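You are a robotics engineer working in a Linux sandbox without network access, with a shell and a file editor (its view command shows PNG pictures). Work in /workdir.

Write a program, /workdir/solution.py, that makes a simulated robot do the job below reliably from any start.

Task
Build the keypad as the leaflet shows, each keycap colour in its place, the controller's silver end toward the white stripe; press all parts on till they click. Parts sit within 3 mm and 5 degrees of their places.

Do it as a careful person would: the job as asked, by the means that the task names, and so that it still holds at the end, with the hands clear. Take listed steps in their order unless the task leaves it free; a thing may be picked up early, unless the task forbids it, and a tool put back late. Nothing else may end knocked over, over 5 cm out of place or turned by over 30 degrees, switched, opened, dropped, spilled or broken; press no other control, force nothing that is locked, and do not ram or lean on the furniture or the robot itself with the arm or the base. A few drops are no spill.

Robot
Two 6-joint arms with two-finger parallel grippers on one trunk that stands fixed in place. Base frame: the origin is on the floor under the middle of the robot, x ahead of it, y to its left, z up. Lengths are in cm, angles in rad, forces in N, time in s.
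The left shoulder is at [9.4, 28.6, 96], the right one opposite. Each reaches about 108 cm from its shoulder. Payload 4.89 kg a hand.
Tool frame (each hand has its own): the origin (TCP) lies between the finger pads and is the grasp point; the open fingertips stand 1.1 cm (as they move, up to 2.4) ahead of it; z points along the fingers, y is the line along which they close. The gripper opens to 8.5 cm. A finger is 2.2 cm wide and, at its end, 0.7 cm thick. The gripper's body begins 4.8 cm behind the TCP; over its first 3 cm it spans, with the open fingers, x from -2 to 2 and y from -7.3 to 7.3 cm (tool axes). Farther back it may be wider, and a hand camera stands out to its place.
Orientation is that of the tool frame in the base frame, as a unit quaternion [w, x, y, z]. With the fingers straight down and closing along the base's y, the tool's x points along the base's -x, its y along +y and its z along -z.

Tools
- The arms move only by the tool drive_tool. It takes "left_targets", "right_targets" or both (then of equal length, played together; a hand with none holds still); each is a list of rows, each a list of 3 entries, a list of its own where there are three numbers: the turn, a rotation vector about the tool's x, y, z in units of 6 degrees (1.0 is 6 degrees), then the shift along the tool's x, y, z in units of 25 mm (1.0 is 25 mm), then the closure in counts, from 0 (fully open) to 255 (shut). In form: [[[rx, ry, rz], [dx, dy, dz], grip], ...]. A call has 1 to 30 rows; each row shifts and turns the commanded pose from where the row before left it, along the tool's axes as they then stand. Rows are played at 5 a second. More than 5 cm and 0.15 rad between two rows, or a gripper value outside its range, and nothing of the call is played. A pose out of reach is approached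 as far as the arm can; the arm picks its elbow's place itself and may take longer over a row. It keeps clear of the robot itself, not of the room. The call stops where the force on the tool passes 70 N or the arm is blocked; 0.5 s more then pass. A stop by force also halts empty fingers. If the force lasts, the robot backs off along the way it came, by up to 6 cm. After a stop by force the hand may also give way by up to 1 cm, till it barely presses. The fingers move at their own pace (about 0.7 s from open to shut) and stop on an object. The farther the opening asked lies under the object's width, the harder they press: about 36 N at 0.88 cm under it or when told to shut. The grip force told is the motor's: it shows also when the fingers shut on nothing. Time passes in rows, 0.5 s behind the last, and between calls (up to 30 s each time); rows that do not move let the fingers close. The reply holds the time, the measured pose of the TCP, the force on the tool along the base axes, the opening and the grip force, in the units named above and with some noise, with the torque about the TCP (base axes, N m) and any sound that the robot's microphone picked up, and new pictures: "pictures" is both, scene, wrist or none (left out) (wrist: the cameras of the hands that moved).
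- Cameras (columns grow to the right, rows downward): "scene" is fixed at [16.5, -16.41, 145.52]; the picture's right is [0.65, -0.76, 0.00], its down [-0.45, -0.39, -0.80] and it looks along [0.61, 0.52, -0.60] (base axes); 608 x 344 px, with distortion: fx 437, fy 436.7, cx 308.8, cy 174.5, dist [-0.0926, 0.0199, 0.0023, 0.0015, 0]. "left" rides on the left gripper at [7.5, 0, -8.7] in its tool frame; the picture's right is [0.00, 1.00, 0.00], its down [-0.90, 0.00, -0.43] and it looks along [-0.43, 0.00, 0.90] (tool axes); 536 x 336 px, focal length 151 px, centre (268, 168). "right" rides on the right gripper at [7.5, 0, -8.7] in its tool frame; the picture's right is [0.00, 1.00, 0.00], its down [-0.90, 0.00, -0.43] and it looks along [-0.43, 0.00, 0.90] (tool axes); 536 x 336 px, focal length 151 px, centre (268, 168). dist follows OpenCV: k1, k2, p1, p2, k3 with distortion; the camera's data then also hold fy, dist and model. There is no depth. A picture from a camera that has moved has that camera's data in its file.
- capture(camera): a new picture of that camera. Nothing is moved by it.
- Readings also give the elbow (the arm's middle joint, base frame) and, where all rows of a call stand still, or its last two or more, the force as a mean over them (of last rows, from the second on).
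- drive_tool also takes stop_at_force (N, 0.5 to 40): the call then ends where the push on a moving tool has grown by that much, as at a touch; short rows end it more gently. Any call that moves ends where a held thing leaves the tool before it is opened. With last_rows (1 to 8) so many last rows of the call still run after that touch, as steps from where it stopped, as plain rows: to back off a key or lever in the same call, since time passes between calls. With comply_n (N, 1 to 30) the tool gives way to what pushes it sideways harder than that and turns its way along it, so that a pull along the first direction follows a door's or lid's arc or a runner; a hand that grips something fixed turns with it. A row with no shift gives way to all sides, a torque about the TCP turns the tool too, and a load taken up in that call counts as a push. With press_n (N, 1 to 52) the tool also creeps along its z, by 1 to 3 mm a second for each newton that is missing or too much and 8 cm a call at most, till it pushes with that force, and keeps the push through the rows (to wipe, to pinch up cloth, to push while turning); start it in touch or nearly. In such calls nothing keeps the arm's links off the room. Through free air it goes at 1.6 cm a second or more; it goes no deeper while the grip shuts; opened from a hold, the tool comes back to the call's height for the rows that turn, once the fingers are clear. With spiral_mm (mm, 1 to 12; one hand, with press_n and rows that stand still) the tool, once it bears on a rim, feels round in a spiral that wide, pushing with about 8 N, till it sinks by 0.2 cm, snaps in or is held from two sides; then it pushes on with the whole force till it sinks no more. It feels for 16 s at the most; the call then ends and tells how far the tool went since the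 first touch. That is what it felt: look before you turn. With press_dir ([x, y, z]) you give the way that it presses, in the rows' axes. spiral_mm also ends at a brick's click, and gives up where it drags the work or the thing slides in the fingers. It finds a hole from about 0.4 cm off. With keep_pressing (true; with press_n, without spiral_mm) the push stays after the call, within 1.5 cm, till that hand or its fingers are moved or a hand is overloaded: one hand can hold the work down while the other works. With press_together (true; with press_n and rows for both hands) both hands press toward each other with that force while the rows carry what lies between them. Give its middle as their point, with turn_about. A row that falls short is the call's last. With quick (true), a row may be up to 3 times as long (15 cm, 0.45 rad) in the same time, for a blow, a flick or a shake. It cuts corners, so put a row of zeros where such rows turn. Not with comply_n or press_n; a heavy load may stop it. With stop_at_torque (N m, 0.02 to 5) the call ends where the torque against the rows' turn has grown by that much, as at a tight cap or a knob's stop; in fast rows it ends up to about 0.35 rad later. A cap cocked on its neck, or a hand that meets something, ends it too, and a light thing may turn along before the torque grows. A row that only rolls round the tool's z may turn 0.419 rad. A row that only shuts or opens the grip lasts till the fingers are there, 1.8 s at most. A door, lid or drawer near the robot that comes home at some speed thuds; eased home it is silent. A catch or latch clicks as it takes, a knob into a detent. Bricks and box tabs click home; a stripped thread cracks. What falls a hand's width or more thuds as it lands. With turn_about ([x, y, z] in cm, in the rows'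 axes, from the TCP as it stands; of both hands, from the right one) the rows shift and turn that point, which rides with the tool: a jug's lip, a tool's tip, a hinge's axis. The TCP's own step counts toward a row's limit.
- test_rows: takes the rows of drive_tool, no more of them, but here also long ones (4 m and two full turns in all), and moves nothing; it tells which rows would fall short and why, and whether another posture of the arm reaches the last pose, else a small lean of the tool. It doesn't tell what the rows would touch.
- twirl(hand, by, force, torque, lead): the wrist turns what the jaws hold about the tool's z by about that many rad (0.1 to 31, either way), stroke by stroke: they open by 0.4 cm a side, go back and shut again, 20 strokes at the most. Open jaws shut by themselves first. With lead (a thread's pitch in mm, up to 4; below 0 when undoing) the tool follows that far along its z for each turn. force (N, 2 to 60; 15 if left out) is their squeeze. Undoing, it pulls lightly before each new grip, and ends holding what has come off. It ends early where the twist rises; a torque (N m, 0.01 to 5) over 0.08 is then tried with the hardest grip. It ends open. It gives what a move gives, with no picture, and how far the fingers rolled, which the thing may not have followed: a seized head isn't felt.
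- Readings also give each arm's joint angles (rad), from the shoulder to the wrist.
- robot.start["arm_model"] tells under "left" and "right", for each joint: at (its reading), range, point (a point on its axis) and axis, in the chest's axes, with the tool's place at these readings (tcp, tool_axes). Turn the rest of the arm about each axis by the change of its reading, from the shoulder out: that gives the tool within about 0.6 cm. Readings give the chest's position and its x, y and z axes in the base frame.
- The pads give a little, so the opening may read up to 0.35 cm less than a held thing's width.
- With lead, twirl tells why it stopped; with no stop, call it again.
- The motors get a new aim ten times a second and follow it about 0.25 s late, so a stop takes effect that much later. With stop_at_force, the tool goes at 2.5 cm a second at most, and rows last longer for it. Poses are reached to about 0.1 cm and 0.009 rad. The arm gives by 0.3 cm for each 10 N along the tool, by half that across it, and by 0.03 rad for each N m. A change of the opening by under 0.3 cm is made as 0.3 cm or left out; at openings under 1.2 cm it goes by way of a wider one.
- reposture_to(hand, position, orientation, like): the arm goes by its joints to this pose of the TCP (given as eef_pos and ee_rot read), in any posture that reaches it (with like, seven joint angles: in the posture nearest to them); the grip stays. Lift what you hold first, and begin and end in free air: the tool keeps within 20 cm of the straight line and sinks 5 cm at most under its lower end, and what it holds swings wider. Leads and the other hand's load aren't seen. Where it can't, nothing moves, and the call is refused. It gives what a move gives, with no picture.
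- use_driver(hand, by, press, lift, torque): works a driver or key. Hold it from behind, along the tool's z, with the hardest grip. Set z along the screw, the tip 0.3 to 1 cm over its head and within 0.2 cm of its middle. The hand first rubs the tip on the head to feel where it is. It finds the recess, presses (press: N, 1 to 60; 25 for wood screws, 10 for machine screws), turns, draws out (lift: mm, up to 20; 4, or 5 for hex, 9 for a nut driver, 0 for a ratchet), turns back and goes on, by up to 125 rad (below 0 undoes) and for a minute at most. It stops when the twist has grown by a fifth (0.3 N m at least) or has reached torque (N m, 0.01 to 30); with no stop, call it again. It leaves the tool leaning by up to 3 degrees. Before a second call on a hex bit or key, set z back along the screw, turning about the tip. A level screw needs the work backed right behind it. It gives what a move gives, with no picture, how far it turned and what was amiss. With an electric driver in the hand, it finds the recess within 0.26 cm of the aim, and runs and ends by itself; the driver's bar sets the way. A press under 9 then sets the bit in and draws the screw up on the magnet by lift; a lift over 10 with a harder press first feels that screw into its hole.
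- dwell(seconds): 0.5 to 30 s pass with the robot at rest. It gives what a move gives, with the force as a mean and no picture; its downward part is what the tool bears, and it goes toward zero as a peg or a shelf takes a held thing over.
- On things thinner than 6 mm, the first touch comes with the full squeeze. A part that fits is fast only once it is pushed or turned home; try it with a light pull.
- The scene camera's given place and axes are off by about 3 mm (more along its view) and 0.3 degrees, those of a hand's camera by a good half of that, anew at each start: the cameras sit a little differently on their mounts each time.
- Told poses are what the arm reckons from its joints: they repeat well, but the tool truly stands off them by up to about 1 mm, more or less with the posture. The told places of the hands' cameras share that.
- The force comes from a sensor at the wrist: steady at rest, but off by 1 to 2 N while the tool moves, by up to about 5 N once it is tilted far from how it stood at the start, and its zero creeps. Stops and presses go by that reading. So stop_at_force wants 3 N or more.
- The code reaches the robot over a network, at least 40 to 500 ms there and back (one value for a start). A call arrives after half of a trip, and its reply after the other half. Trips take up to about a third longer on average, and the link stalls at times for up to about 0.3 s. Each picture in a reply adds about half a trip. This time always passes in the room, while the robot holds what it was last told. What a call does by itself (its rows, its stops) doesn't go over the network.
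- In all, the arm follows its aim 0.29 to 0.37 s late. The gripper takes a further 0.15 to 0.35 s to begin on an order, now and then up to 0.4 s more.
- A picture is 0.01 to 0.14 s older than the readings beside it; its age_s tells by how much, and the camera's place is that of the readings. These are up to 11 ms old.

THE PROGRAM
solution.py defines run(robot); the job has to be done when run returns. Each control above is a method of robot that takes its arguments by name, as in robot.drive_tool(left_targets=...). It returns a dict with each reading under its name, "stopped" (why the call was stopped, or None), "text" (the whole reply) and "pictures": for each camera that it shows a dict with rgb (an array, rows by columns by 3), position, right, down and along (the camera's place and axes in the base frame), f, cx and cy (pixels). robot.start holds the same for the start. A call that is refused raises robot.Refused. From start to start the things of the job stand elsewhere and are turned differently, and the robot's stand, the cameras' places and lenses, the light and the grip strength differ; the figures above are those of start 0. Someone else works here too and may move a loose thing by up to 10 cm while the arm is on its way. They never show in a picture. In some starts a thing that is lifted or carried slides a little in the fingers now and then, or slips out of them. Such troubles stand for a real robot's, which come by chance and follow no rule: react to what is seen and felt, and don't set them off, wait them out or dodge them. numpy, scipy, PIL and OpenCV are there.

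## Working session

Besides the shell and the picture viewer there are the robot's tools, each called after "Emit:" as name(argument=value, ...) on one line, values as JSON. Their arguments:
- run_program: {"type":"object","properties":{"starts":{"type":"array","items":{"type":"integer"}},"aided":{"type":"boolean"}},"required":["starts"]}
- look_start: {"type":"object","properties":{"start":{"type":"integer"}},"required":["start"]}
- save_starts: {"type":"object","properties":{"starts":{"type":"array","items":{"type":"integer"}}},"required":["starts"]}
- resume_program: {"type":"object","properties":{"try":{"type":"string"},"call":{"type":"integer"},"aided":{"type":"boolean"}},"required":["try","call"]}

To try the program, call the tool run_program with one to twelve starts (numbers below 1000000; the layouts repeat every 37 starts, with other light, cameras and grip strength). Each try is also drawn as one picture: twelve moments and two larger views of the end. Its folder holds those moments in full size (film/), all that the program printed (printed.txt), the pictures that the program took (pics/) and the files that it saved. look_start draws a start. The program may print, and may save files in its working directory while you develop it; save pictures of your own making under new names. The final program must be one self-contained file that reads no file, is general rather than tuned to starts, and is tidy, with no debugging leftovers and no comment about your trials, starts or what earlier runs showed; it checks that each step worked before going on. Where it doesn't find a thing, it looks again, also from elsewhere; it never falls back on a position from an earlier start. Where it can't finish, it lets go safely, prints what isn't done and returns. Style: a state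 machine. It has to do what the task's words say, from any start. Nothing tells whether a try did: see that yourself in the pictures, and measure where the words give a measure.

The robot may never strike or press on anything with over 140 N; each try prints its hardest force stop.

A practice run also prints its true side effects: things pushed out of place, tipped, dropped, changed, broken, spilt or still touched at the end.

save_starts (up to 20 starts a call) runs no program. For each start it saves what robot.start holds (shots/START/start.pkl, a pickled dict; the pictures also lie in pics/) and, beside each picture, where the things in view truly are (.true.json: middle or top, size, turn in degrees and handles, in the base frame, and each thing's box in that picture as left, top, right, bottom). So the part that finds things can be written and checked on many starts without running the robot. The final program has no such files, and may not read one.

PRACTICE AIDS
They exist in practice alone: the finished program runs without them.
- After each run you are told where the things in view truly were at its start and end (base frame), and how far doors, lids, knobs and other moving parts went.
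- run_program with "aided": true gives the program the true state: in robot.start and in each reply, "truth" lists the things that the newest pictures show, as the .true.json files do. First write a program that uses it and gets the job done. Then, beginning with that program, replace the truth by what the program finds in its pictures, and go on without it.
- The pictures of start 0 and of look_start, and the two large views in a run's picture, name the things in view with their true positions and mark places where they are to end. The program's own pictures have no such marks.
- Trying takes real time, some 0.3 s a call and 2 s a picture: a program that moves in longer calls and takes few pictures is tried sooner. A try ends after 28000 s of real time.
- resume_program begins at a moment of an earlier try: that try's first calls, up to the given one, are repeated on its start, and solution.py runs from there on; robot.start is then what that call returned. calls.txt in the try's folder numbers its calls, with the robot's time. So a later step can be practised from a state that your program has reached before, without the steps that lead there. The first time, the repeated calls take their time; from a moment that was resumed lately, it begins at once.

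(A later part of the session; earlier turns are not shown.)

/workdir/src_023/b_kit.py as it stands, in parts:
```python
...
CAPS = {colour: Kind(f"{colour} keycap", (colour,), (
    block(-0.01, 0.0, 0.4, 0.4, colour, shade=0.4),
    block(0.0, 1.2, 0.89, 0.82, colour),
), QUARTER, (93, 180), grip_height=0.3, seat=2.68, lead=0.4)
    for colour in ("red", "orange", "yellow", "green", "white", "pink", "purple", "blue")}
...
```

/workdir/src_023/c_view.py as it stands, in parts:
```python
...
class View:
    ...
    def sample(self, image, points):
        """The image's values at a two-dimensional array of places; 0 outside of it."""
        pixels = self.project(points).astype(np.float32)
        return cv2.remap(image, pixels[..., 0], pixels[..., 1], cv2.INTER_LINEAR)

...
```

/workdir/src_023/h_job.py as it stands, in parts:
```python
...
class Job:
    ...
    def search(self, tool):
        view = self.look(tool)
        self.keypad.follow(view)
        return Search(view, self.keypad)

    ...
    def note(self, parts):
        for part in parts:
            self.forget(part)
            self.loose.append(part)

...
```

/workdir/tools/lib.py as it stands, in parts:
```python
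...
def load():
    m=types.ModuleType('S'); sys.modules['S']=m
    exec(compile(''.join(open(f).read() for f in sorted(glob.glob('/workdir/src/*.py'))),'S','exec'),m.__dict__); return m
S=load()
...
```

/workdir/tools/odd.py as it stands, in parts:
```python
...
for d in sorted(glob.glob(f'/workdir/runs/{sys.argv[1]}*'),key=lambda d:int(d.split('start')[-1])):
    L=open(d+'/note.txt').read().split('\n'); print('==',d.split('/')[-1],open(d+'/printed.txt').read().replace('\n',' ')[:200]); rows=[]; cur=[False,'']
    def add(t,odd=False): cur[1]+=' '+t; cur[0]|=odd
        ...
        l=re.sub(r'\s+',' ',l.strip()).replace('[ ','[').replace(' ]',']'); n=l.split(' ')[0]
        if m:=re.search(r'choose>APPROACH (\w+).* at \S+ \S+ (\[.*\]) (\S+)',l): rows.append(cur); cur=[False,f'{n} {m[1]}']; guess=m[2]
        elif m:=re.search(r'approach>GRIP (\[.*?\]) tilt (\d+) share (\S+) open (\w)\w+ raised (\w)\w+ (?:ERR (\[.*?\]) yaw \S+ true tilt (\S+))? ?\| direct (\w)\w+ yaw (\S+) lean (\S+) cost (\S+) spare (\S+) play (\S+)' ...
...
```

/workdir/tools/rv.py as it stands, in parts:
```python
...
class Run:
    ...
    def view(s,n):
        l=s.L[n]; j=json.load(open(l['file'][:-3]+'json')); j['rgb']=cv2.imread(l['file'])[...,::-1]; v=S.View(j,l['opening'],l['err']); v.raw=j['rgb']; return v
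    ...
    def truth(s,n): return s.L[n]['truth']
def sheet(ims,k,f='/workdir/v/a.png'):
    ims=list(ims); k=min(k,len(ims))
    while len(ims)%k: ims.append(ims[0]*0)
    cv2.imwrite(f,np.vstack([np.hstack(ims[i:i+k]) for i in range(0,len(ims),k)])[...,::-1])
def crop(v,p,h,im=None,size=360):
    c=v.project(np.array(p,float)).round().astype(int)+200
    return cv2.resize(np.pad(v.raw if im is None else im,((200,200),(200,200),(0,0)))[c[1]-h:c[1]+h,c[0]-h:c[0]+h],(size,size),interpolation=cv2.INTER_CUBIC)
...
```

```bash
cd /workdir && cat src/e_parts.py src/e_spots.py
```

```text
# ---------------------------------------------------------- finding the parts

BLUR = 1.35
COLOUR_NOISE = 5.0
LEAST_SHARE = 0.45


def coverage(polygons, pixels):
    """How much of each pixel each polygon covers. The polygons are convex, with an even number of corners."""
    edges = np.roll(polygons, -1, axis=1) - polygons
    inward = edges[..., ::-1] * np.float32((1, -1)) / (BLUR * np.linalg.norm(edges, axis=2, keepdims=True) + 1e-9)
    inside = np.tanh(inward @ pixels - (inward * polygons).sum(axis=2, keepdims=True))
    half = polygons.shape[1] // 2
    return np.maximum(inside[:, :half] + inside[:, half:], 0).prod(axis=1) / 2 ** half


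def softened(misfit):
    """Shrinks large colour misfits, so that what the model doesn't hold has little say."""
    size = (misfit ** 2).sum(axis=1, keepdims=True) / 16 + 1e-9
    return misfit * np.sqrt(np.log1p(size) / size)


class Patch:
    """The pixels round a spot, as their departure from the ground there.

    Shade on the ground counts little. Other plain things that reach into the patch are left out,
    but for the pixels that are presumed to be the part's own.
    """

    def __init__(self, view, spot, radius, hidden, own=False):
        self.view = view
        centre = view.project(spot)
        reach = np.linalg.norm(view.project(spot + radius * np.eye(3)) - centre, axis=1).max() + 3
        rows, columns = np.indices(hidden.shape)
        distance = np.hypot(columns - centre[0], rows - centre[1])
        used = (distance < reach) & ~hidden
        rim = used & (distance > reach - 3)
        wood_share = (rim & view.wood).sum() / max(rim.sum(), 10)
        self.in_the_open, on_wood = wood_share > 0.85, wood_share > 0.3
        colours = view.rgb[rim & (view.wood if on_wood else view.dull)]
        ground = np.median(colours, axis=0) if len(colours) else np.float32(PAINT["case"])
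        along = np.outer(ground, ground) / (ground @ ground + 1e-9)
        self.weights = (np.eye(3) - along) / COLOUR_NOISE + along / (COLOUR_NOISE + 0.15 * np.linalg.norm(ground))
        other = used & view.dull
        other[other] = np.linalg.norm((view.rgb[other] - ground) @ self.weights, axis=1) > 2.5
        _, labels, stats, _ = cv2.connectedComponentsWithStats((other & ~(view.wood & on_wood)).astype(np.uint8))
        foreign = (stats[:, cv2.CC_STAT_AREA] < 0.4 * reach ** 2) & (not on_wood)
        foreign[labels[rim]], foreign[0] = True, False
        used &= ~grown(foreign[labels], 1) | own
        self.usable = used.sum() > 0.4 * reach ** 2
        self.pixels = np.float32([columns[used], rows[used]])
        self.ground = ground @ self.weights
        self.seen = (view.rgb[used] - ground) @ self.weights
        self.light = float(view.light[used].mean()) if self.usable else 1.0
        self.unexplained = float((softened(self.seen) ** 2).sum()) + 1e-9

    def draw(self, kind, pose):
        """Each visible face's share of each pixel, and the colour it should have."""
        eye = pose.inverse()(self.view.camera.p)
        free = np.ones(self.pixels.shape[1], np.float32)
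        shares, colours = [], []
        for solid in (kind.solids[::-1] if eye[2] > kind.middle[2] else kind.solids):
            corners = pose(solid.corners)
            outline = self.view.project(corners).astype(np.float32)
            covered = 0.0
            for faces in solid.faces:
                normals = np.cross(corners[faces[:, 1]] - corners[faces[:, 0]], corners[faces[:, 2]] - corners[faces[:, 1]])
                normals /= np.linalg.norm(normals, axis=1, keepdims=True)
                visible = ((self.view.camera.p - corners[faces[:, 0]]) * normals).sum(axis=1) > 0
                share = coverage(outline[faces[visible]], self.pixels)
                covered = covered + share.sum(axis=0)
                shares.append(share * free)
                steep = 1 - normals[visible, 2:]
                colours.append(self.light * solid.colour * (1 - 0.3 * steep) * (WOOD / WOOD[1]) ** (solid.gloss * steep))
            free = free * np.maximum(1 - covered, 0)
        return np.vstack(shares), np.vstack(colours)

    def in_sight(self, kind, pose):
        """The share of the part's outline that falls on pixels of the patch."""
        outline = cv2.convexHull(self.view.project(pose(kind.corners)).astype(np.float32))
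        return float(self.draw(kind, pose)[0].sum() / cv2.contourArea(outline))

    def misfit(self, kind, pose):
        """What is left of the patch after taking away the part, with each face as bright as fits best."""
        shares, colours = self.draw(kind, pose)
        colours = colours @ self.weights
        left = self.seen + np.outer(shares.sum(axis=0), self.ground) - shares.T @ colours
        stiffness = np.diag(8 + 4 * shares.sum(axis=1))
        change = np.linalg.solve(shares @ shares.T * (colours @ colours.T) + stiffness, (shares @ left * colours).sum(axis=1))
        return softened(left - shares.T @ (np.clip(change, -0.55, 0.6)[:, None] * colours)).ravel()


@dataclass
class Sighting:
    kind: Kind
    pose: Pose
    cost: float = np.inf
    share: float = 0.0               # how much of what was seen there it explains
    in_the_open: bool = True         # with nothing but bare wood round it
    raised: bool = False             # not lying flat on the bench

    @property
    def middle(self):
        return self.pose(self.kind.middle)

    @property
    def corners(self):
        return self.pose(self.kind.corners)

    @property
    def floor(self):
        return self.corners[:, 2].min()

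    @property
    def tilt(self):
        return angle_between(self.pose.R[:, 2], Z)

    def at_floor(self, floor, view):
        """The same, moved along the view's line of sight till it lies on that floor."""
        ray = self.middle - view.camera.p
        return replace(self, pose=self.pose.shifted(ray * (floor - self.floor) / ray[2]))


def fit_part(patches, kind, pose, rounds, free=False):
    """Slides and turns the part till it explains the patches best; if free, it also lifts and tilts it."""
    ways = np.eye(6) if free else np.eye(6)[[0, 1, 5]]

    def moved(pose, step):
        shift, spin = np.split(step @ ways, 2)
        middle, spin = pose(kind.middle), turn(spin / kind.radius)
        return Pose(middle + spin @ (pose.p - middle) + shift, spin @ pose.R)

    def misfit(pose):
        return np.concatenate([patch.misfit(kind, pose) for patch in patches])

    left = misfit(pose)
    for _ in range(rounds):
        slopes = np.array([misfit(moved(pose, nudge)) - left for nudge in 0.02 * np.eye(len(ways))]) / 0.02
        stiffness = slopes @ slopes.T
        step = -np.linalg.solve(stiffness + (0.01 * stiffness[0, 0] + 1) * np.eye(len(slopes)), slopes @ left)
        tries = [moved(pose, step * min(stretch, 0.5 / (np.abs(step).max() + 1e-9))) for stretch in (1, 2.5)]
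        lefts = [misfit(tried) for tried in tries]
        best = int(np.argmin([each @ each for each in lefts]))
        if lefts[best] @ lefts[best] >= left @ left:
            break
        pose, left = tries[best], lefts[best]
        if np.abs(step).max() < 0.004:
            break
    cost = float(left @ left)
    share = 1 - cost / sum(patch.unexplained for patch in patches)
    share *= min(max(patch.in_sight(kind, pose) for patch in patches) / 0.55, 1.0)
    return Sighting(kind, pose, cost, share, patches[0].in_the_open)


def guesses(kind, spot, floor, rests):
    """Poses to start a fit from: each of these ways to lie, turned in steps."""
    for rest in rests:
        period = kind.period if abs(rest[2, 2]) > 0.99 else 4 * QUARTER
        for yaw in np.arange(0, max(period, 0.1), np.pi / 5):
            yield Sighting(kind, kind.resting(spot[0], spot[1], floor, turn(yaw * Z) @ rest))


def best_fit(patches, fits, free):
    for keep, rounds, used, freed in ((None, 1, patches[:1], False), (8, 2, patches, free), (3, 8, patches, free)):
        fits = sorted((fit_part(used, fit.kind, fit.pose, rounds, freed) for fit in fits[:keep]), key=lambda fit: fit.cost)
    return fits[0]


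def identify(patches, spot, floor, kinds, enough=1.0, free=False):
    """The kind of part, and its pose, that explain the patches best.

    An upright part that explains more than the share `enough` ends the search.
    """
    upright = best_fit(patches, [fit for kind in kinds for fit in guesses(kind, spot, floor, kind.rests[:1])], free)
    if upright.share > enough:
        return upright
    lying = best_fit(patches, [fit for kind in kinds for fit in guesses(kind, spot, floor, kind.rests[1:])], free)
    return lying if 1.15 * lying.cost < upright.cost else upright


class TopView:
    """A view laid flat on a level plane, as far as it isn't seen too slantwise."""
    SCALE = 6                        # cells in a cm

    def __init__(self, view, z):
        self.view, self.z = view, z
        reach = 1.45 * (view.camera.p[2] - z)
        xs, ys = (np.arange(middle - reach, middle + reach, 1 / self.SCALE) for middle in view.camera.p[:2])
        self.grid = np.stack([*np.meshgrid(xs, ys), np.full((len(ys), len(xs)), z)], axis=-1)
        self.seen = self.of(~view.own_hand) & (np.linalg.norm(self.grid[..., :2] - view.camera.p[:2], axis=2) < reach)
        self.wood, self.colours = self.of(view.wood), view.sample(view.rgb, self.grid)

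    def of(self, mask):
        return self.view.shows(mask, self.grid)

    def blobs(self, mask, least_area):
        count, labels, stats, _ = cv2.connectedComponentsWithStats(mask.astype(np.uint8))
        return [labels == i for i in range(1, count) if stats[i, cv2.CC_STAT_AREA] > least_area * self.SCALE ** 2]

    def extent(self, blob):
        middle = self.grid[blob].mean(axis=0)
        return middle, float(np.linalg.norm(self.grid[blob] - middle, axis=1).max())

    def halves(self, blob):
        """The blob cut in two across its length."""
        offsets = self.grid - self.extent(blob)[0]
        beyond = offsets @ np.linalg.svd(offsets[blob], full_matrices=False)[2][0] > 0
        return blob & beyond, blob & ~beyond

    def printed_sheets(self):
        """The view's pixels that show a leaflet. A pale part that touches one is cut off along its edge."""
        view, sheets = self.view, []
        pale = self.of(view.coloured_like(PAINT["white"], 0.12) & (view.rgb[..., 1] > 95) & ~view.own_hand)
        for blob in self.blobs(without_slivers(pale, 1), 45):
            sheet, (rows, columns) = hull_of(blob), np.indices(blob.shape)
            outline = cv2.findContours(blob.astype(np.uint8), cv2.RETR_EXTERNAL, cv2.CHAIN_APPROX_SIMPLE)[0][0]
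            corners = cv2.approxPolyDP(outline, 2.0, True)[:, 0]
            for (x, y), (dx, dy) in zip(corners, np.roll(corners, -1, axis=0) - corners):
                length = np.hypot(dx, dy)
                beyond = sheet & ((rows - y) * dx - (columns - x) * dy > 2 * length)
                if length > 6 * self.SCALE and (beyond & self.wood).sum() > 0.4 * beyond.sum():
                    sheet &= ~beyond
            sheets.append(self.grid[sheet])
        return view.covered_by(sheets, margin=2)

    def small_things(self, odd, known, whole):
        """Masks of what could be loose parts, or only of those seen whole, given the pixels that are odd or known."""
        known = self.of(known)
        jutting = ~self.wood & ~grown(without_slivers(~self.wood | known, 8), 1)
        mask = self.of(odd) | without_slivers(jutting & self.seen, 2)
        for area, most in ((~self.wood, 45), (self.wood, 6)):
            for island in self.blobs(without_slivers(area, 1), 0.6):
                if island.sum() < most * self.SCALE ** 2:
                    mask |= island
        bench = grown(hull_of(without_slivers(self.wood, 3)), 9)
        card = grown(without_slivers(self.of(self.view.card), 2), 2)
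        mask &= self.seen & bench & ~card & ~known
        rim = grown(~(self.seen & bench), 1) & whole
        return [blob for blob in self.blobs(without_slivers(shrunk(grown(mask, 1), 1), 1), 0.6) if not (blob & rim).any()]


def likely_kinds(kinds, colours, radius):
    """Those of the kinds that a blob with these pixels and this radius could be."""
    def distance(paint):
        return np.quantile(np.linalg.norm(chroma(colours) - chroma(np.array(PAINT[paint])), axis=1), 0.15)

    distances = {kind: min(map(distance, kind.paints)) for kind in KINDS if kind.radius < 2 * radius + 0.2}
    return [kind for kind, each in distances.items() if kind in kinds and each < max(min(distances.values()) + 0.2, 0.4)]


class Search:
    """Looks for loose parts in one view."""

    def __init__(self, view, keypad):
        self.view, self.keypad, self.bench_z = view, keypad, keypad.pose.p[2]
        self.top = TopView(view, self.bench_z + 0.8)
        self.odd = ~view.dull | keypad.blots(view)
        self.known = view.own_hand | keypad.own_pixels(view) | self.top.printed_sheets()

    def floors(self, pixel):
        """The heights at which something that is seen at this pixel could lie."""
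        def under(height, margin):
            return self.keypad.heights(self.view.on_plane(pixel, self.bench_z + height + 0.8), margin)

        heights = ((0.0, under(0.0, -0.3) == 0), (CASE_TOP, under(CASE_TOP, 0.0) > 0), (3.5, under(3.5, 0.3) > 2.9))
        return [self.bench_z + height for height, possible in heights if possible]

    def hidden_by(self, parts):
        return self.known | self.view.covered_by([part.corners for part in parts], margin=1)

    def vetted(self, fit):
        """The fit, with less of a share if it lies among other things and its outline doesn't stand out from them."""
        trust = 1.0 if fit.in_the_open else np.clip((self.view.edge_share(fit.corners) - 0.5) / 0.35, 0, 1)
        return replace(fit, share=fit.share * trust)

    def fits(self, blob, hidden, hasty):
        """The part that explains the blob best, for each height at which it could lie."""
        view, (middle, radius) = self.view, self.top.extent(blob)
        kinds, pixel = likely_kinds(self.keypad.missing_kinds, self.top.colours[blob], radius), view.project(middle)
        patch = Patch(view, middle, max(radius, 1.4), hidden, view.covered_by([self.top.grid[blob]]))
        if not (kinds and patch.usable and radius < 5.5):
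            return []
        enough = 0.75 if hasty and patch.in_the_open else 1.0
        return [self.vetted(replace(identify([patch], view.on_plane(pixel, floor + 0.8), floor, kinds, enough),
                                    raised=floor > self.bench_z)) for floor in self.floors(pixel)]

    def patch_round(self, part, hidden):
        """A patch in which all pixels within the part's outline count, but for the hidden ones."""
        own = self.view.covered_by([part.corners]) & ~hidden
        return Patch(self.view, part.middle, part.kind.radius + 0.4, (self.known | hidden) & ~own, own)

    def refit(self, part, neighbours=()):
        """Fits a part anew where it is thought to be. That proves less than finding it, so its share is less."""
        hidden = self.keypad.hides(self.view) & self.known | self.view.covered_by([each.corners for each in neighbours])
        for _ in range(2):
            patch = self.patch_round(part, hidden)
            if not patch.usable:
                return replace(part, share=0.0)
            fit = identify([patch], part.middle, part.floor, [part.kind], free=part.raised)
            part = replace(fit.at_floor(part.floor, self.view), share=fit.share - 0.1, raised=part.raised)
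        return self.vetted(part)

    def parts_in(self, blob, hasty):
        """The parts that make up a blob: mostly one, but they may touch."""
        top, parts = self.top, []
        while blob is not None and len(parts) < 3:
            hidden = self.hidden_by(parts)
            fits = self.fits(blob, hidden, hasty)
            if all(fit.share < 0.6 for fit in fits) and 1.6 < top.extent(blob)[1] < 5.5:
                for half, other in permutations(top.halves(blob)):
                    fits += [replace(fit, share=fit.share - 0.15)
                             for fit in self.fits(half, hidden | self.view.covered_by([top.grid[other]]), hasty)]
            if all(fit.share < LEAST_SHARE for fit in fits):
                fits = [self.refit(fit, parts) for fit in fits if fit.share > 0.12]
            if all(fit.share < LEAST_SHARE for fit in fits):
                break
            parts.append(max(fits, key=lambda fit: fit.share))
            rest = without_slivers(blob & ~top.of(self.view.covered_by([parts[-1].corners], margin=2)), 2)
            blob = max(top.blobs(rest, 0.8), key=np.sum, default=None)
        return [replace(part, in_the_open=part.in_the_open and len(parts) == 1) for part in parts]

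    def parts(self, near=None):
        """The loose parts that the view shows, or only those near a place."""
        blobs = self.top.small_things(self.odd, self.known, whole=near is None)
        if near is not None:
            near = self.view.on_plane(self.view.project(near), self.top.z)
            blobs = [blob for blob in blobs if np.linalg.norm(self.top.grid[blob] - near, axis=1).min() < 1.5]
        return [part for blob in blobs for part in self.parts_in(blob, hasty=near is None)]

    def find_again(self, expected):
        """The part that was seen before as this view shows it, or None; and the other parts near it."""
        def distance(part):
            return np.linalg.norm(self.view.project(part.middle) - self.view.project(expected.middle))

        nearby = sorted(self.parts(expected.middle), key=distance)
        for part in nearby:
            if part.kind is expected.kind:
                return part, [other for other in nearby if other is not part]
        others = [part for part in nearby if distance(part) > 8 or part.share > 0.65]
        part = self.refit(expected, others)
        return part if part.share > LEAST_SHARE else None, others

    def confirms(self, kind, pose):
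        """Whether the view shows an upright part of this kind at this pose."""
        patch = self.patch_round(Sighting(kind, pose), self.view.own_hand)
        fit = patch.usable and fit_part([patch], kind, pose, 5)
        return bool(fit) and fit.share > LEAST_SHARE and np.linalg.norm(fit.pose.p - pose.p) < 0.35


def study(first, second, part, neighbours):
    """Works out from the searches of two views how a part that the first one showed lies, and how high."""
    kind, bench_z = part.kind, first.bench_z
    hidden = [search.hidden_by(neighbours) for search in (first, second)]
    spots = []
    for floor in bench_z + np.arange(0.0, 4.0, 0.5):
        pose = part.at_floor(floor, first.view).pose
        patch = Patch(second.view, pose(kind.middle), kind.radius + 0.6, hidden[1])
        if patch.usable:
            fit = fit_part([patch], kind, pose, 1)
            spots.append((patch.unexplained - fit.cost, pose(kind.middle)))
    spot = max(spots, key=lambda each: each[0])[1] if spots else part.middle
    patches = [Patch(search.view, spot, kind.radius + 0.3, mask) for search, mask in zip((first, second), hidden)]
    if not all(patch.usable for patch in patches):
        return part
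    on_bench = identify(patches, spot, bench_z, [kind])
    if part.in_the_open and on_bench.share > 0.7:
        return on_bench
    raised = replace(identify(patches, spot, spot[2] - kind.middle[2], [kind], free=True), raised=True)
    return raised if (1.1 if raised.floor > bench_z + 0.3 else 1.5) * raised.cost < on_bench.cost else on_bench
```

```bash
cd /workdir/tools && export OMP_NUM_THREADS=1 OPENBLAS_NUM_THREADS=1; cat lib.py; cat > k1.py <<'E'
from rv import *
ims=[]
for run,ns,p in (('023_start39',(607,609),(84.78,20.53,74.8)),('023_start39',(635,637),(67.16,37.41,74.8)),('023_start39',(672,674),(78.5,22.54,74.8)),('023_start39',(707,709),(78.1,22.6,74.8)),('023_start33',(810,812),(66.6,29.74,74.8)),('023_start33',(845,847),(82.05,23.6,74.8)),('023_start33',(882,884),(82.5,23.6,74.8)),('023_start33',(911,913),(72.85,21.9,74.8))):
    R=Run(run)
    for n in ns:
        im=np.ascontiguousarray(crop(R.view(n),p,24,size=240)); cv2.putText(im,run[-2:]+':'+str(n),(4,16),0,.55,(255,255,0),1); ims.append(im)
sheet(ims,6)
E
python k1.py
```

```text
import glob,types,sys,pickle
sys.path.insert(0,'/workdir/tools')
def load():
    m=types.ModuleType('S'); sys.modules['S']=m
    exec(compile(''.join(open(f).read() for f in sorted(glob.glob('/workdir/src/*.py'))),'S','exec'),m.__dict__); return m
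S=load()
def views(path,err=None):
    import numpy as np
    return {d['name']:S.View(d,d['read']['left_width'],np.zeros(6) if err is None else err) for d in pickle.load(open(path,'rb')) if d['cam']=='left'}
```

View /workdir/v/a.png

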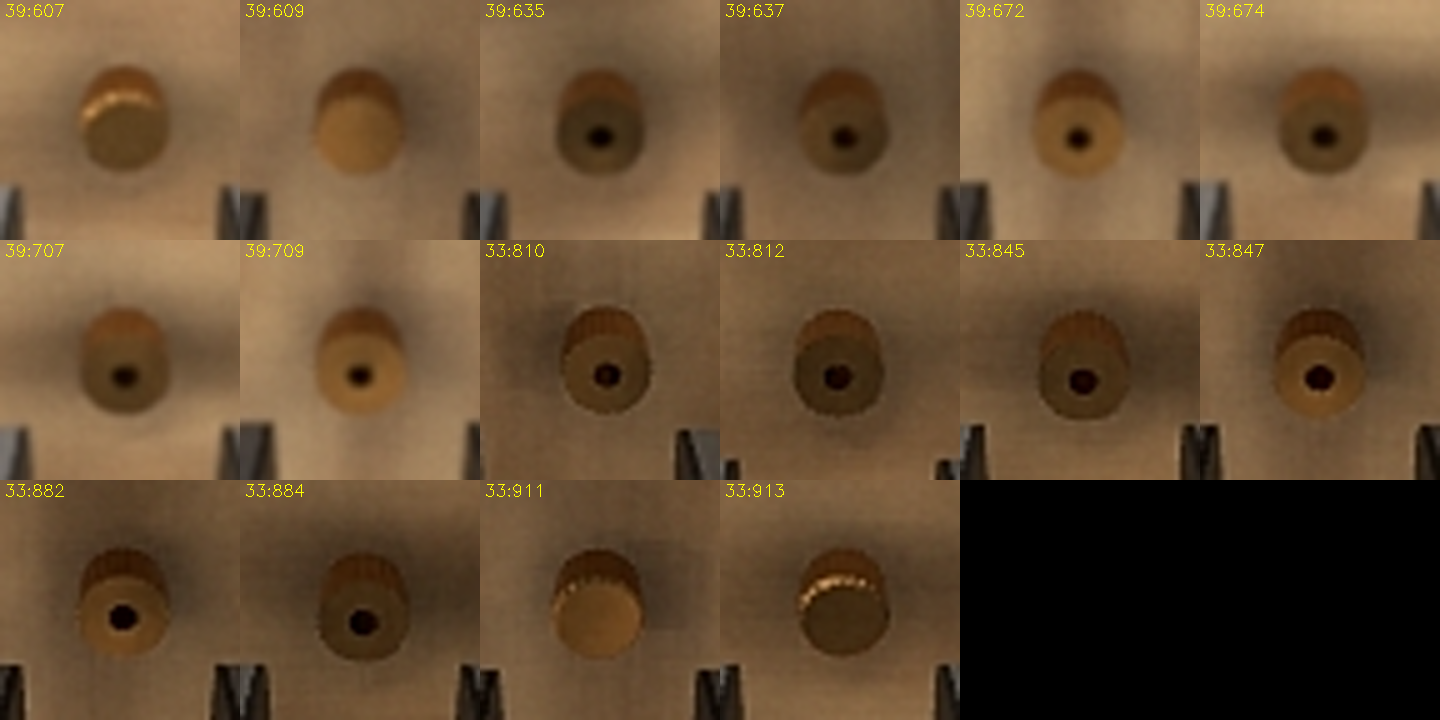

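```bash
cd /workdir/tools && cat hard.py | head -60; cat ../src/c_view.py | sed -n 1,152p
```

```text
"""hard.py build | eval [filter] : hard cases (tipped or raised parts with truth) out of all dev runs"""
from rv import *
import os, multiprocessing as mp
NAMES={'key switch':'switch','controller board':'controller','keypad screen':'screen','brass knob':'knob'}
KIND={k.name:k for k in S.KINDS}
def kind(n): return KIND.get(NAMES.get(n,n))
RUNS={}
def run(d):
    if d not in RUNS: RUNS[d]=Run(d)
    return RUNS[d]
def build():
    out=[]
    for d in sorted(glob.glob('/workdir/runs/0*/looks.pkl')):
        d=d.split('/')[-2]
        if d[:3] in('020',) or d[:3]<'016': continue
        try: R=Run(d)
        except Exception as e: print(d,e); continue
        seen=collections.Counter()
        for n,l in R.L.items():
            if l['state'] not in('approach','recover','survey','calibrate') or not l['truth'] or not l['keypad'] or not np.any(l['err']): continue
            j=json.load(open(l['file'][:-3]+'json')); cam=np.array(j['position']); al=np.array(j['along']); k=R.keypad(n)
            for t in l['truth']:
                K=kind(t['name'])
                if K is None: continue
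                c=np.array(t['centre'])
                if any(p.kind is K and np.linalg.norm(k.pose(p.pose(K.middle))-c)<0.8 for p in k.mounted): continue
                hard=t['tilt']>10 or c[2]-74>K.middle[2]+0.25
                ray=c-cam; dist=np.linalg.norm(ray)
                close=l['state']=='approach' and dist<19 and ray@al/dist>0.93
                far=l['state']!='approach' and np.hypot(*ray[:2])<1.0*-ray[2] and ray@al/dist>0.75
                if not(close or far): continue
                key=(K.name,tuple(c.round(0)),close)
                if not hard and (hash((d,n,t['name']))%1 or np.random.rand()>(0.04 if close else 0.004)): continue
                seen[key]+=1
                if seen[key]>(4 if close else 2): continue
                out.append(dict(run=d,n=n,kind=K.name,c=c,tilt=t['tilt'],close=bool(close),hard=bool(hard)))
    pickle.dump(out,open('/workdir/hard.pkl','wb')); print(len(out),collections.Counter((o['kind'][-6:],o['close'],o['hard']) for o in out))
def one(o):
    R=run(o['run']); v=R.view(o['n']); k=R.keypad(o['n']); k.follow(v); K=KIND[o['kind']]
    hid=v.own_hand[v.covered_by([S.box_corners(*[(x-.6,x+.6) for x in o['c']])])].mean()
    if hid>0.3: return dict(o,res='hidden')
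    s=S.Search(v,k); t=time.process_time()
    kw={'wanted':K} if 'wanted' in S.Search.parts.__code__.co_varnames else {}
    P=s.parts(o['c']); q=v.project(o['c']); sc=np.linalg.norm(v.camera.p-o['c'])/v.f
    P=[p for p in P if np.linalg.norm(v.project(p.middle)-q)*sc<1.2]; good=[p for p in P if p.kind is K]
    res='ok' if good else 'wrong' if P else 'none'; p=(good or P or [None])[0]
    return dict(o,res=res,t=time.process_time()-t,got=p and (p.kind.name[:6],round(np.degrees(p.tilt)),round(p.share,2),round(p.middle[2]-o['c'][2],1)))
def evaluate(f='True',show=True):
    H=[o for o in pickle.load(open('/workdir/hard.pkl','rb')) if eval(f,{},o)]
    with mp.Pool(2) as p: rs=p.map(one,H,chunksize=4)
    pickle.dump(rs,open('/workdir/hard_res.pkl','wb')); C=collections.defaultdict(collections.Counter)
    for r in rs:
        g=(r['kind'][-6:],'close' if r['close'] else 'far','hard' if r['hard'] else 'easy'); C[g][r['res']]+=1
        if r['res']=='ok': C[g]['tiltbad']+=abs(r['got'][1]-r['tilt'])>25; C[g]['sh']+=r['got'][2]
    for g in sorted(C): c=C[g]; print(g,{k:c[k] for k in('ok','wrong','none','tiltbad')},'share %.2f'%(c['sh']/max(c['ok'],1)))
    return rs
if __name__=='__main__':
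    if sys.argv[1]=='build': np.random.seed(0); build()
    else: evaluate(*sys.argv[2:3])


# ------------------------------------------------------------------- pictures

CAMERA_MOUNT = Pose(np.array([7.5, 0.0, -8.7]), turn(-0.445 * Y) @ turn(QUARTER * Z))
TIP = 2.42


def chroma(rgb):
    logs = np.log(np.maximum(rgb, 0) + 6.0)
    return logs[..., ::2] - logs[..., 1:2]


def disc(radius):
    return cv2.getStructuringElement(cv2.MORPH_ELLIPSE, (2 * int(radius) + 1,) * 2)


def grown(mask, radius):
    return cv2.dilate(mask.astype(np.uint8), disc(radius)) > 0


def shrunk(mask, radius):
    return ~grown(~mask, radius)


def without_slivers(mask, radius):
    return grown(shrunk(mask, radius), radius)


def hull_of(mask):
    hull = np.zeros(mask.shape, np.uint8)
    if mask.any():
        cv2.fillConvexPoly(hull, cv2.convexHull(cv2.findNonZero(mask.astype(np.uint8))), 1)
    return hull > 0


class View:
    """A white-balanced picture from the hand's camera and the place it was taken from."""

    def __init__(self, picture, opening, mount_error):
        rgb = picture["rgb"].astype(np.float32)
        sharp = rgb @ np.float32((0.299, 0.587, 0.114))
        rgb += (cv2.GaussianBlur(sharp, (0, 0), 1.0) - sharp)[..., None]        # as soft as the camera's colours are
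        woody = (np.linalg.norm(chroma(rgb) - chroma(WOOD), axis=2) < 0.25) & (rgb[..., 0] > 45)
        gain = np.ones(3, np.float32)
        if woody.sum() > 2000:
            wood = rgb[woody]
            gain = (WOOD / np.median(wood / wood[:, 1:2], axis=0) / np.median(wood[:, 1])).astype(np.float32)
        self.rgb, self.brightness = rgb * gain, sharp * gain[1]
        self.f = picture["f"]
        self.centre = np.array([picture["cx"], picture["cy"]]) - 0.5
        axes = np.array([picture["right"], picture["down"], picture["along"]]).T
        self.told = Pose(np.array(picture["position"], float), Rotation.from_matrix(axes).as_matrix())
        self.tool = self.told @ CAMERA_MOUNT.inverse()
        self.opening = opening
        self.correct(mount_error)

    def correct(self, mount_error):
        self.camera = self.told @ Pose(mount_error[:3], turn(mount_error[3:]))

    def project(self, points):
        local = (points - self.camera.p) @ self.camera.R
        return self.centre + self.f * local[..., :2] / np.maximum(local[..., 2:], 0.5)

    def on_plane(self, pixels, z):
        flat = (np.asarray(pixels, float) - self.centre) / self.f
        rays = np.concatenate([flat, np.ones_like(flat[..., :1])], axis=-1) @ self.camera.R.T
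        return self.camera.p + rays * (z - self.camera.p[2]) / np.minimum(rays[..., 2:], -0.05)

    def sample(self, image, points):
        """The image's values at a two-dimensional array of places; 0 outside of it."""
        pixels = self.project(points).astype(np.float32)
        return cv2.remap(image, pixels[..., 0], pixels[..., 1], cv2.INTER_LINEAR)

    def shows(self, mask, points):
        return self.sample(mask.astype(np.float32), points) > 0.5

    def covered_by(self, bodies, margin=0):
        """Mask of the pixels that these convex bodies, each given by its corners, cover."""
        mask = np.zeros(self.rgb.shape[:2], np.uint8)
        for corners in bodies:
            hull = cv2.convexHull(np.clip(self.project(corners), -2000, 2000).astype(np.float32))
            cv2.fillConvexPoly(mask, np.round(hull * 16).astype(np.int32), 1, shift=4)
        return grown(mask, margin)

    @cached_property
    def own_hand(self):
        gap = self.opening / 2
        bodies = [box_corners((-2.2, 2.6), (-4.0, 4.0), (-7.5, -4.7))]
        for side in (-1, 1):
            pad = box_corners((-1.12, 1.12), (side * (gap - 0.03), side * (gap + 0.75)), (-1.5, TIP))
            back = box_corners((-0.8, 0.8), (side * gap, side * (gap + 1.5)), (-1.5, 0.6))
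            link = box_corners((-1.3, 1.3), (side * (gap + 0.5), side * (gap + 2.9)), (-2.6, -1.7))
            root = box_corners((-1.6, 1.6), (side * 1.2, side * (5.6 + 0.3 * gap)), (-7.0, -5.4))
            inner = box_corners((-1.9, 1.9), (side * (gap - 0.05), side * (gap + 1.2)), (-2.8, -1.4))
            bodies += [pad, back, np.vstack([link, root]), np.vstack([inner, root])]
        return self.covered_by([self.tool(body) for body in bodies], margin=1)

    @cached_property
    def chroma(self):
        return chroma(self.rgb)

    def coloured_like(self, colour, margin):
        return np.linalg.norm(self.chroma - chroma(np.float32(colour)), axis=2) < margin

    @cached_property
    def wood(self):
        return self.coloured_like(WOOD, 0.14)

    @cached_property
    def case_grey(self):
        return self.coloured_like(PAINT["case"], 0.13) & (self.rgb[..., 1] > 45) & (self.rgb[..., 1] < 150)

    @cached_property
    def card(self):
        return self.coloured_like(PAINT["teal"], 0.2)

    @cached_property
    def dull(self):
        """The pixels that have the colour of something a part can lie on, or are too dark to tell."""
        dark = (self.rgb.max(axis=2) < 66) & (np.ptp(self.rgb, axis=2) < 26)
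        red, green, blue = np.moveaxis(self.rgb, 2, 0)
        pale = (blue < red) & (green > np.minimum(1.6 * self.level_of(self.case_grey | dark, 12, PAINT["case"]) + 10, 112))
        return self.wood | self.card | self.case_grey & ~pale | dark

    @cached_property
    def light(self):
        """How bright the wood nearby is, as a share of its usual brightness."""
        return self.level_of(self.wood, 6, WOOD) / WOOD[1]

    def edge_share(self, body):
        """Along how much of a convex body's outline the colour changes."""
        corners = cv2.convexHull(self.project(body).astype(np.float32))[:, 0]
        points, normals = [], []
        for start, step in zip(corners, np.roll(corners, -1, axis=0) - corners):
            length = np.linalg.norm(step)
            points += [start + step * along / length for along in np.arange(0.5, length)]
            normals += [step[::-1] * (1, -1) / length for _ in np.arange(0.5, length)]
        grid = np.float32(np.array(points)[:, None] + np.array(normals)[:, None] * np.arange(-3, 3)[:, None])
        logs = np.log(np.maximum(cv2.remap(self.rgb, grid[..., 0], grid[..., 1], cv2.INTER_LINEAR), 0) + 15)
        return float((np.ptp(logs, axis=1).max(axis=1) > 0.2).mean())

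    def level_of(self, mask, spread, usual):
        """The mean brightness of the mask's pixels nearby; where there are none, that of the usual colour."""
        mask = (mask & ~self.own_hand).astype(np.float32)
        total, weight = (cv2.GaussianBlur(image, (0, 0), spread) for image in (mask * self.rgb[..., 1], mask))
        return (total + 0.01 * usual[1]) / (weight + 0.01)

    @cached_property
    def greyness(self):
        """Nought on wood, whether it is lit or in shade."""
        return self.rgb[..., 2] - self.rgb[..., 0] * np.float32(WOOD[2] / WOOD[0])
```

```bash
cd /workdir/tools && export OMP_NUM_THREADS=1 OPENBLAS_NUM_THREADS=1; cat > k2.py <<'E'
from rv import *
import re
out=[]
for d in sorted(glob.glob('/workdir/runs/02[1-3]*/looks.pkl')+glob.glob('/workdir/runs/019*/looks.pkl')):
    d=d.split('/')[-2]; R=Run(d); L=open(R.dir+'/note.txt').read().split('\n'); kind=None
    for k,l in enumerate(L):
        l=re.sub(r'\s+',' ',l.strip()).replace('[ ','[').replace(' ]',']')
        if m:=re.search(r'choose>APPROACH (\w+)',l): kind=m[1]
        if (m:=re.match(r'(\d+) \S+ approach>GRIP \[(.*?)\] tilt (\d+) .*raised (\w)(?:.*true tilt (\d+))?',l)) and kind not in('switch','controller','screen') and m[3] in('0','180') and m[4]=='F':
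            n=int(m[1]); c=np.array(m[2].split(),float); nx=next(int(x.split()[0]) for x in L[k+1:] if re.match(r' *\d+ ',x))
            K=S.KNOB if kind=='knob' else S.CAPS[kind]
            for q in [q for q in R.L if n<q<=nx and R.L[q]['state']=='approach'][-2:]:
                v=R.view(q); top=c+K.middle; a=np.arange(12)*np.pi/6; ring=np.c_[np.cos(a),np.sin(a),0*a]
                b=v.sample(v.brightness,top+np.array([0.12,0.62])[:,None,None]*ring)
                out.append((b[0].mean()/np.median(b[1]),kind,d,q,int(m[3]),m[5],c))
pickle.dump(out,open('/tmp/k2.pkl','wb'))
for K in('knob','cap'):
    o=sorted([x for x in out if (x[1]=='knob')==(K=='knob')],key=lambda x:x[0]); print(K,len(o))
    print(' '.join(f'{x[0]:.2f}/{x[4]}/{x[5]}' for x in o if x[0]<0.9 or x[4]==180 or (x[5] and int(x[5])>150)))
E
python k2.py
```

```text
knob 255
0.05/180/None 0.05/180/None 0.06/180/None 0.10/180/None 0.10/0/None 0.11/180/None 0.12/0/None 0.12/180/None 0.12/180/None 0.14/0/None 0.18/0/None 0.19/180/None 0.21/180/None 0.21/0/None 0.23/0/None 0.24/0/None 0.25/0/None 0.25/0/None 0.26/0/None 0.26/0/None 0.26/0/None 0.26/0/None 0.27/0/None 0.27/0/None 0.27/0/None 0.27/0/None 0.28/0/None 0.28/180/None 0.28/0/None 0.28/0/None 0.29/0/None 0.29/0/None 0.29/0/None 0.29/0/None 0.29/0/None 0.30/0/None 0.30/0/None 0.31/0/None 0.31/0/None 0.32/0/None 0.33/0/None 0.33/0/None 0.33/0/None 0.33/0/None 0.33/0/None 0.34/0/None 0.34/0/None 0.35/0/None
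cap 424
0.26/180/180 0.27/180/180 0.27/180/180 0.27/180/180 0.31/180/None 0.36/180/180 0.37/180/180 0.42/180/180 0.43/180/None 0.45/180/180 0.46/180/180 0.49/180/180 0.51/180/None 0.51/180/None 0.51/180/180 0.53/180/180 0.57/180/180 0.57/180/180 0.58/180/180 0.58/180/None 0.58/180/None 0.62/180/None 0.64/180/None 0.65/180/None 0.66/180/None 0.66/180/180 0.82/0/180 1.08/0/180
```

```bash
cd /workdir/tools && export OMP_NUM_THREADS=1 OPENBLAS_NUM_THREADS=1; cat > k3.py <<'E'
from rv import *
out=pickle.load(open('/tmp/k2.pkl','rb'))
o=[x for x in out if x[1]!='knob' and (x[5] and int(x[5])>150 and x[4]==0)]+sorted([x for x in out if x[1]!='knob' and x[4]==180],key=lambda x:-x[0])[:6]+sorted([x for x in out if x[4]==0 and x[0]>0.85],key=lambda x:x[0])[:4]
ims=[]
for x in o:
    print(x); im=np.ascontiguousarray(crop(Run(x[2]).view(x[3]),x[6],22,size=200)); cv2.putText(im,'%.2f %d'%(x[0],x[4]),(4,16),0,.55,(255,255,0),1); ims.append(im)
sheet(ims,6)
E
python k3.py
```

```text
(np.float32(1.0847849), 'white', '022_start24', 432, 0, '180', array([70.69, 38.31, 74.55]))
(np.float32(0.81621426), 'white', '022_start24', 434, 0, '180', array([70.69, 38.31, 74.55]))
(np.float32(0.66297054), 'red', '022_start20', 337, 180, '180', array([77.  , 65.81, 74.59]))
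(np.float32(0.6577276), 'purple', '022_start29', 420, 180, None, array([60.6 , 37.78, 74.55]))
(np.float32(0.64539874), 'purple', '023_start34', 500, 180, None, array([83.03, 23.53, 74.55]))
(np.float32(0.6448314), 'purple', '022_start29', 457, 180, None, array([63.79, 20.6 , 74.55]))
(np.float32(0.6160005), 'white', '023_start34', 427, 180, None, array([66.52, 39.96, 74.55]))
(np.float32(0.5849272), 'purple', '023_start34', 502, 180, None, array([83.03, 23.53, 74.55]))
(np.float32(0.9302103), 'knob', '023_start42', 759, 0, None, array([91.43, 36.14, 74.84]))
(np.float32(0.93390137), 'knob', '019_start6', 857, 0, None, array([83.51, 69.45, 74.88]))
(np.float32(0.9395865), 'knob', '022_start21', 912, 0, None, array([81.73, 22.24, 74.85]))
(np.float32(0.94006634), 'green', '023_start35', 286, 0, '0', array([93.24, 12.8 , 74.61]))
```

View /workdir/v/a.png

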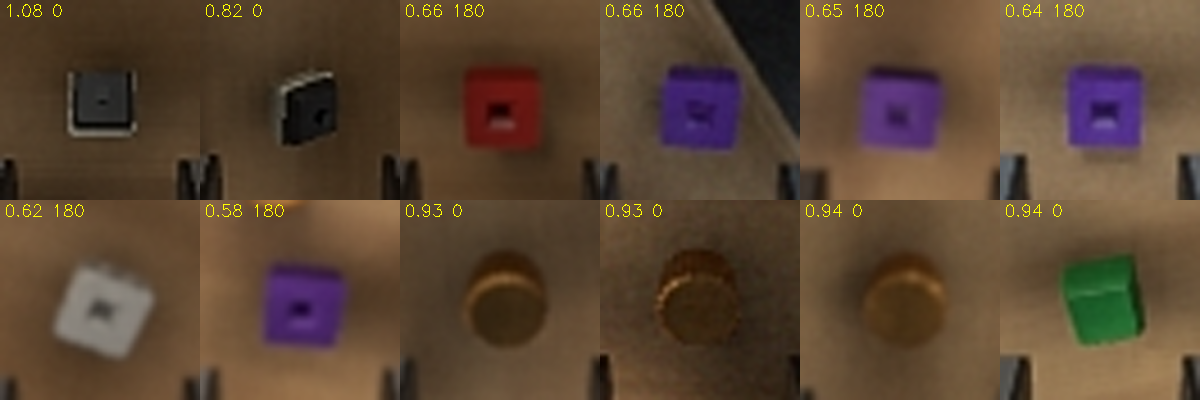

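```bash
cd /workdir/tools && export OMP_NUM_THREADS=1 OPENBLAS_NUM_THREADS=1; sed -n '/^ 195 /,/^ 228 /p' ../runs/023_start39/note.txt | cut -c1-250 | grep -v survey; cat > k4.py <<'E'
from rv import *
ims=[]
for run,ns in (('023_start39',(197,199,212)),('023_start33',(311,313,491))):
    R=Run(run)
    for n in ns:
        im=np.ascontiguousarray(R.view(n).raw); cv2.putText(im,run[-2:]+':'+str(n),(4,16),0,.55,(255,255,0),1); ims.append(im)
sheet(ims,3)
for t in Run('023_start39').truth(197): print(t) if 'leaf' in t['name'] or 'sheet' in t['name'] or 'instr' in t['name'] else None
print([t['name'] for t in Run('023_start39').truth(197)])
E
python k4.py
```

```text
 195  382.2 choose>APPROACH switch at (+3.3, -3.8) [99.16 40.5  74.7 ] 0.80
 195  388.1 approach>GRIP [99.05 40.46 74.7 ] tilt 102 share 0.85 open True raised False ERR [ 0.15 -0.04 -0.1 ] yaw -15 true tilt 102 | direct False yaw -56 lean -16>-34 cost 33.4 spare 0.0 play 1.2
   [201] STOP stopped in row 8 (left hand): the force on the tool changed by as much as was asked; the commanded pose now lies on the row's line None [99.07, 40.41, 78.36] [0.6, -0.2, 0.5]
 199  396.4 grip SETBACK ['grip:1554', 'check:1364'] w 2.76
 201  400.2 recover>CHOOSE 
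 204  400.2 choose>APPROACH switch at (+3.3, -3.8) [99.04 40.43 74.7 ] 0.84
 204  404.2 approach>CHOOSE [99.04 40.43 74.7 ] tilt 102 share 0.84 open True raised False ERR [ 0.14 -0.07 -0.1 ] yaw -7 true tilt 102 
 206  404.2 choose>SURVEY switch at (+3.3, -3.8) [99.04 40.43 74.7 ] 0.84
 210  409.9 choose>APPROACH switch at (+3.3, -3.8) [99.24 40.61 74.71] 0.81
 210  416.7 approach>GRIP [99.05 40.47 74.7 ] tilt 102 share 0.87 open True raised False ERR [ 0.15 -0.03 -0.1 ] yaw -8 true tilt 102 | direct False yaw 131 lean 29>56 cost 33.7 spare 0.0 play 1.2
   [216] STOP stopped in row 9 (left hand): the force on the tool changed by as much as was asked; the commanded pose now lies on the row's line None [98.78, 40.86, 77.9] [0.6, 0.0, 0.7]
 214  427.9 grip SETBACK ['grip:1554', 'check:1364'] w 2.68
 216  433.8 recover>CHOOSE 
 219  433.8 choose>APPROACH switch at (+3.3, -3.8) [99.03 40.42 74.7 ] 0.85
 219  440.8 approach>GRIP [99.18 40.44 74.7 ] tilt 102 share 0.48 open True raised False ERR [ 0.28 -0.06 -0.1 ] yaw -10 true tilt 102 | direct False yaw -51 lean -16>-34 cost 35.8 spare 0.0 play 1.2
   [225] STOP stopped in row 8 (left hand): the force on the tool changed by as much as was asked; the commanded pose now lies on the row's line None [99.21, 40.41, 78.45] [0.5, 0.2, 1.7]
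 223  450.0 grip SETBACK ['grip:1554', 'check:1364'] w 2.68
 225  453.7 recover>CHOOSE 
 228  453.7 choose>SURVEY switch at (+3.3, -3.8) [99.18 40.44 74.7 ] 0.48
['keypad case', 'controller board', 'keypad screen', 'key switch', 'red keycap', 'key switch', 'orange keycap', 'key switch', 'yellow keycap', 'key switch', 'green keycap', 'key switch', 'white keycap', 'key switch', 'pink keycap', 'key switch']
```

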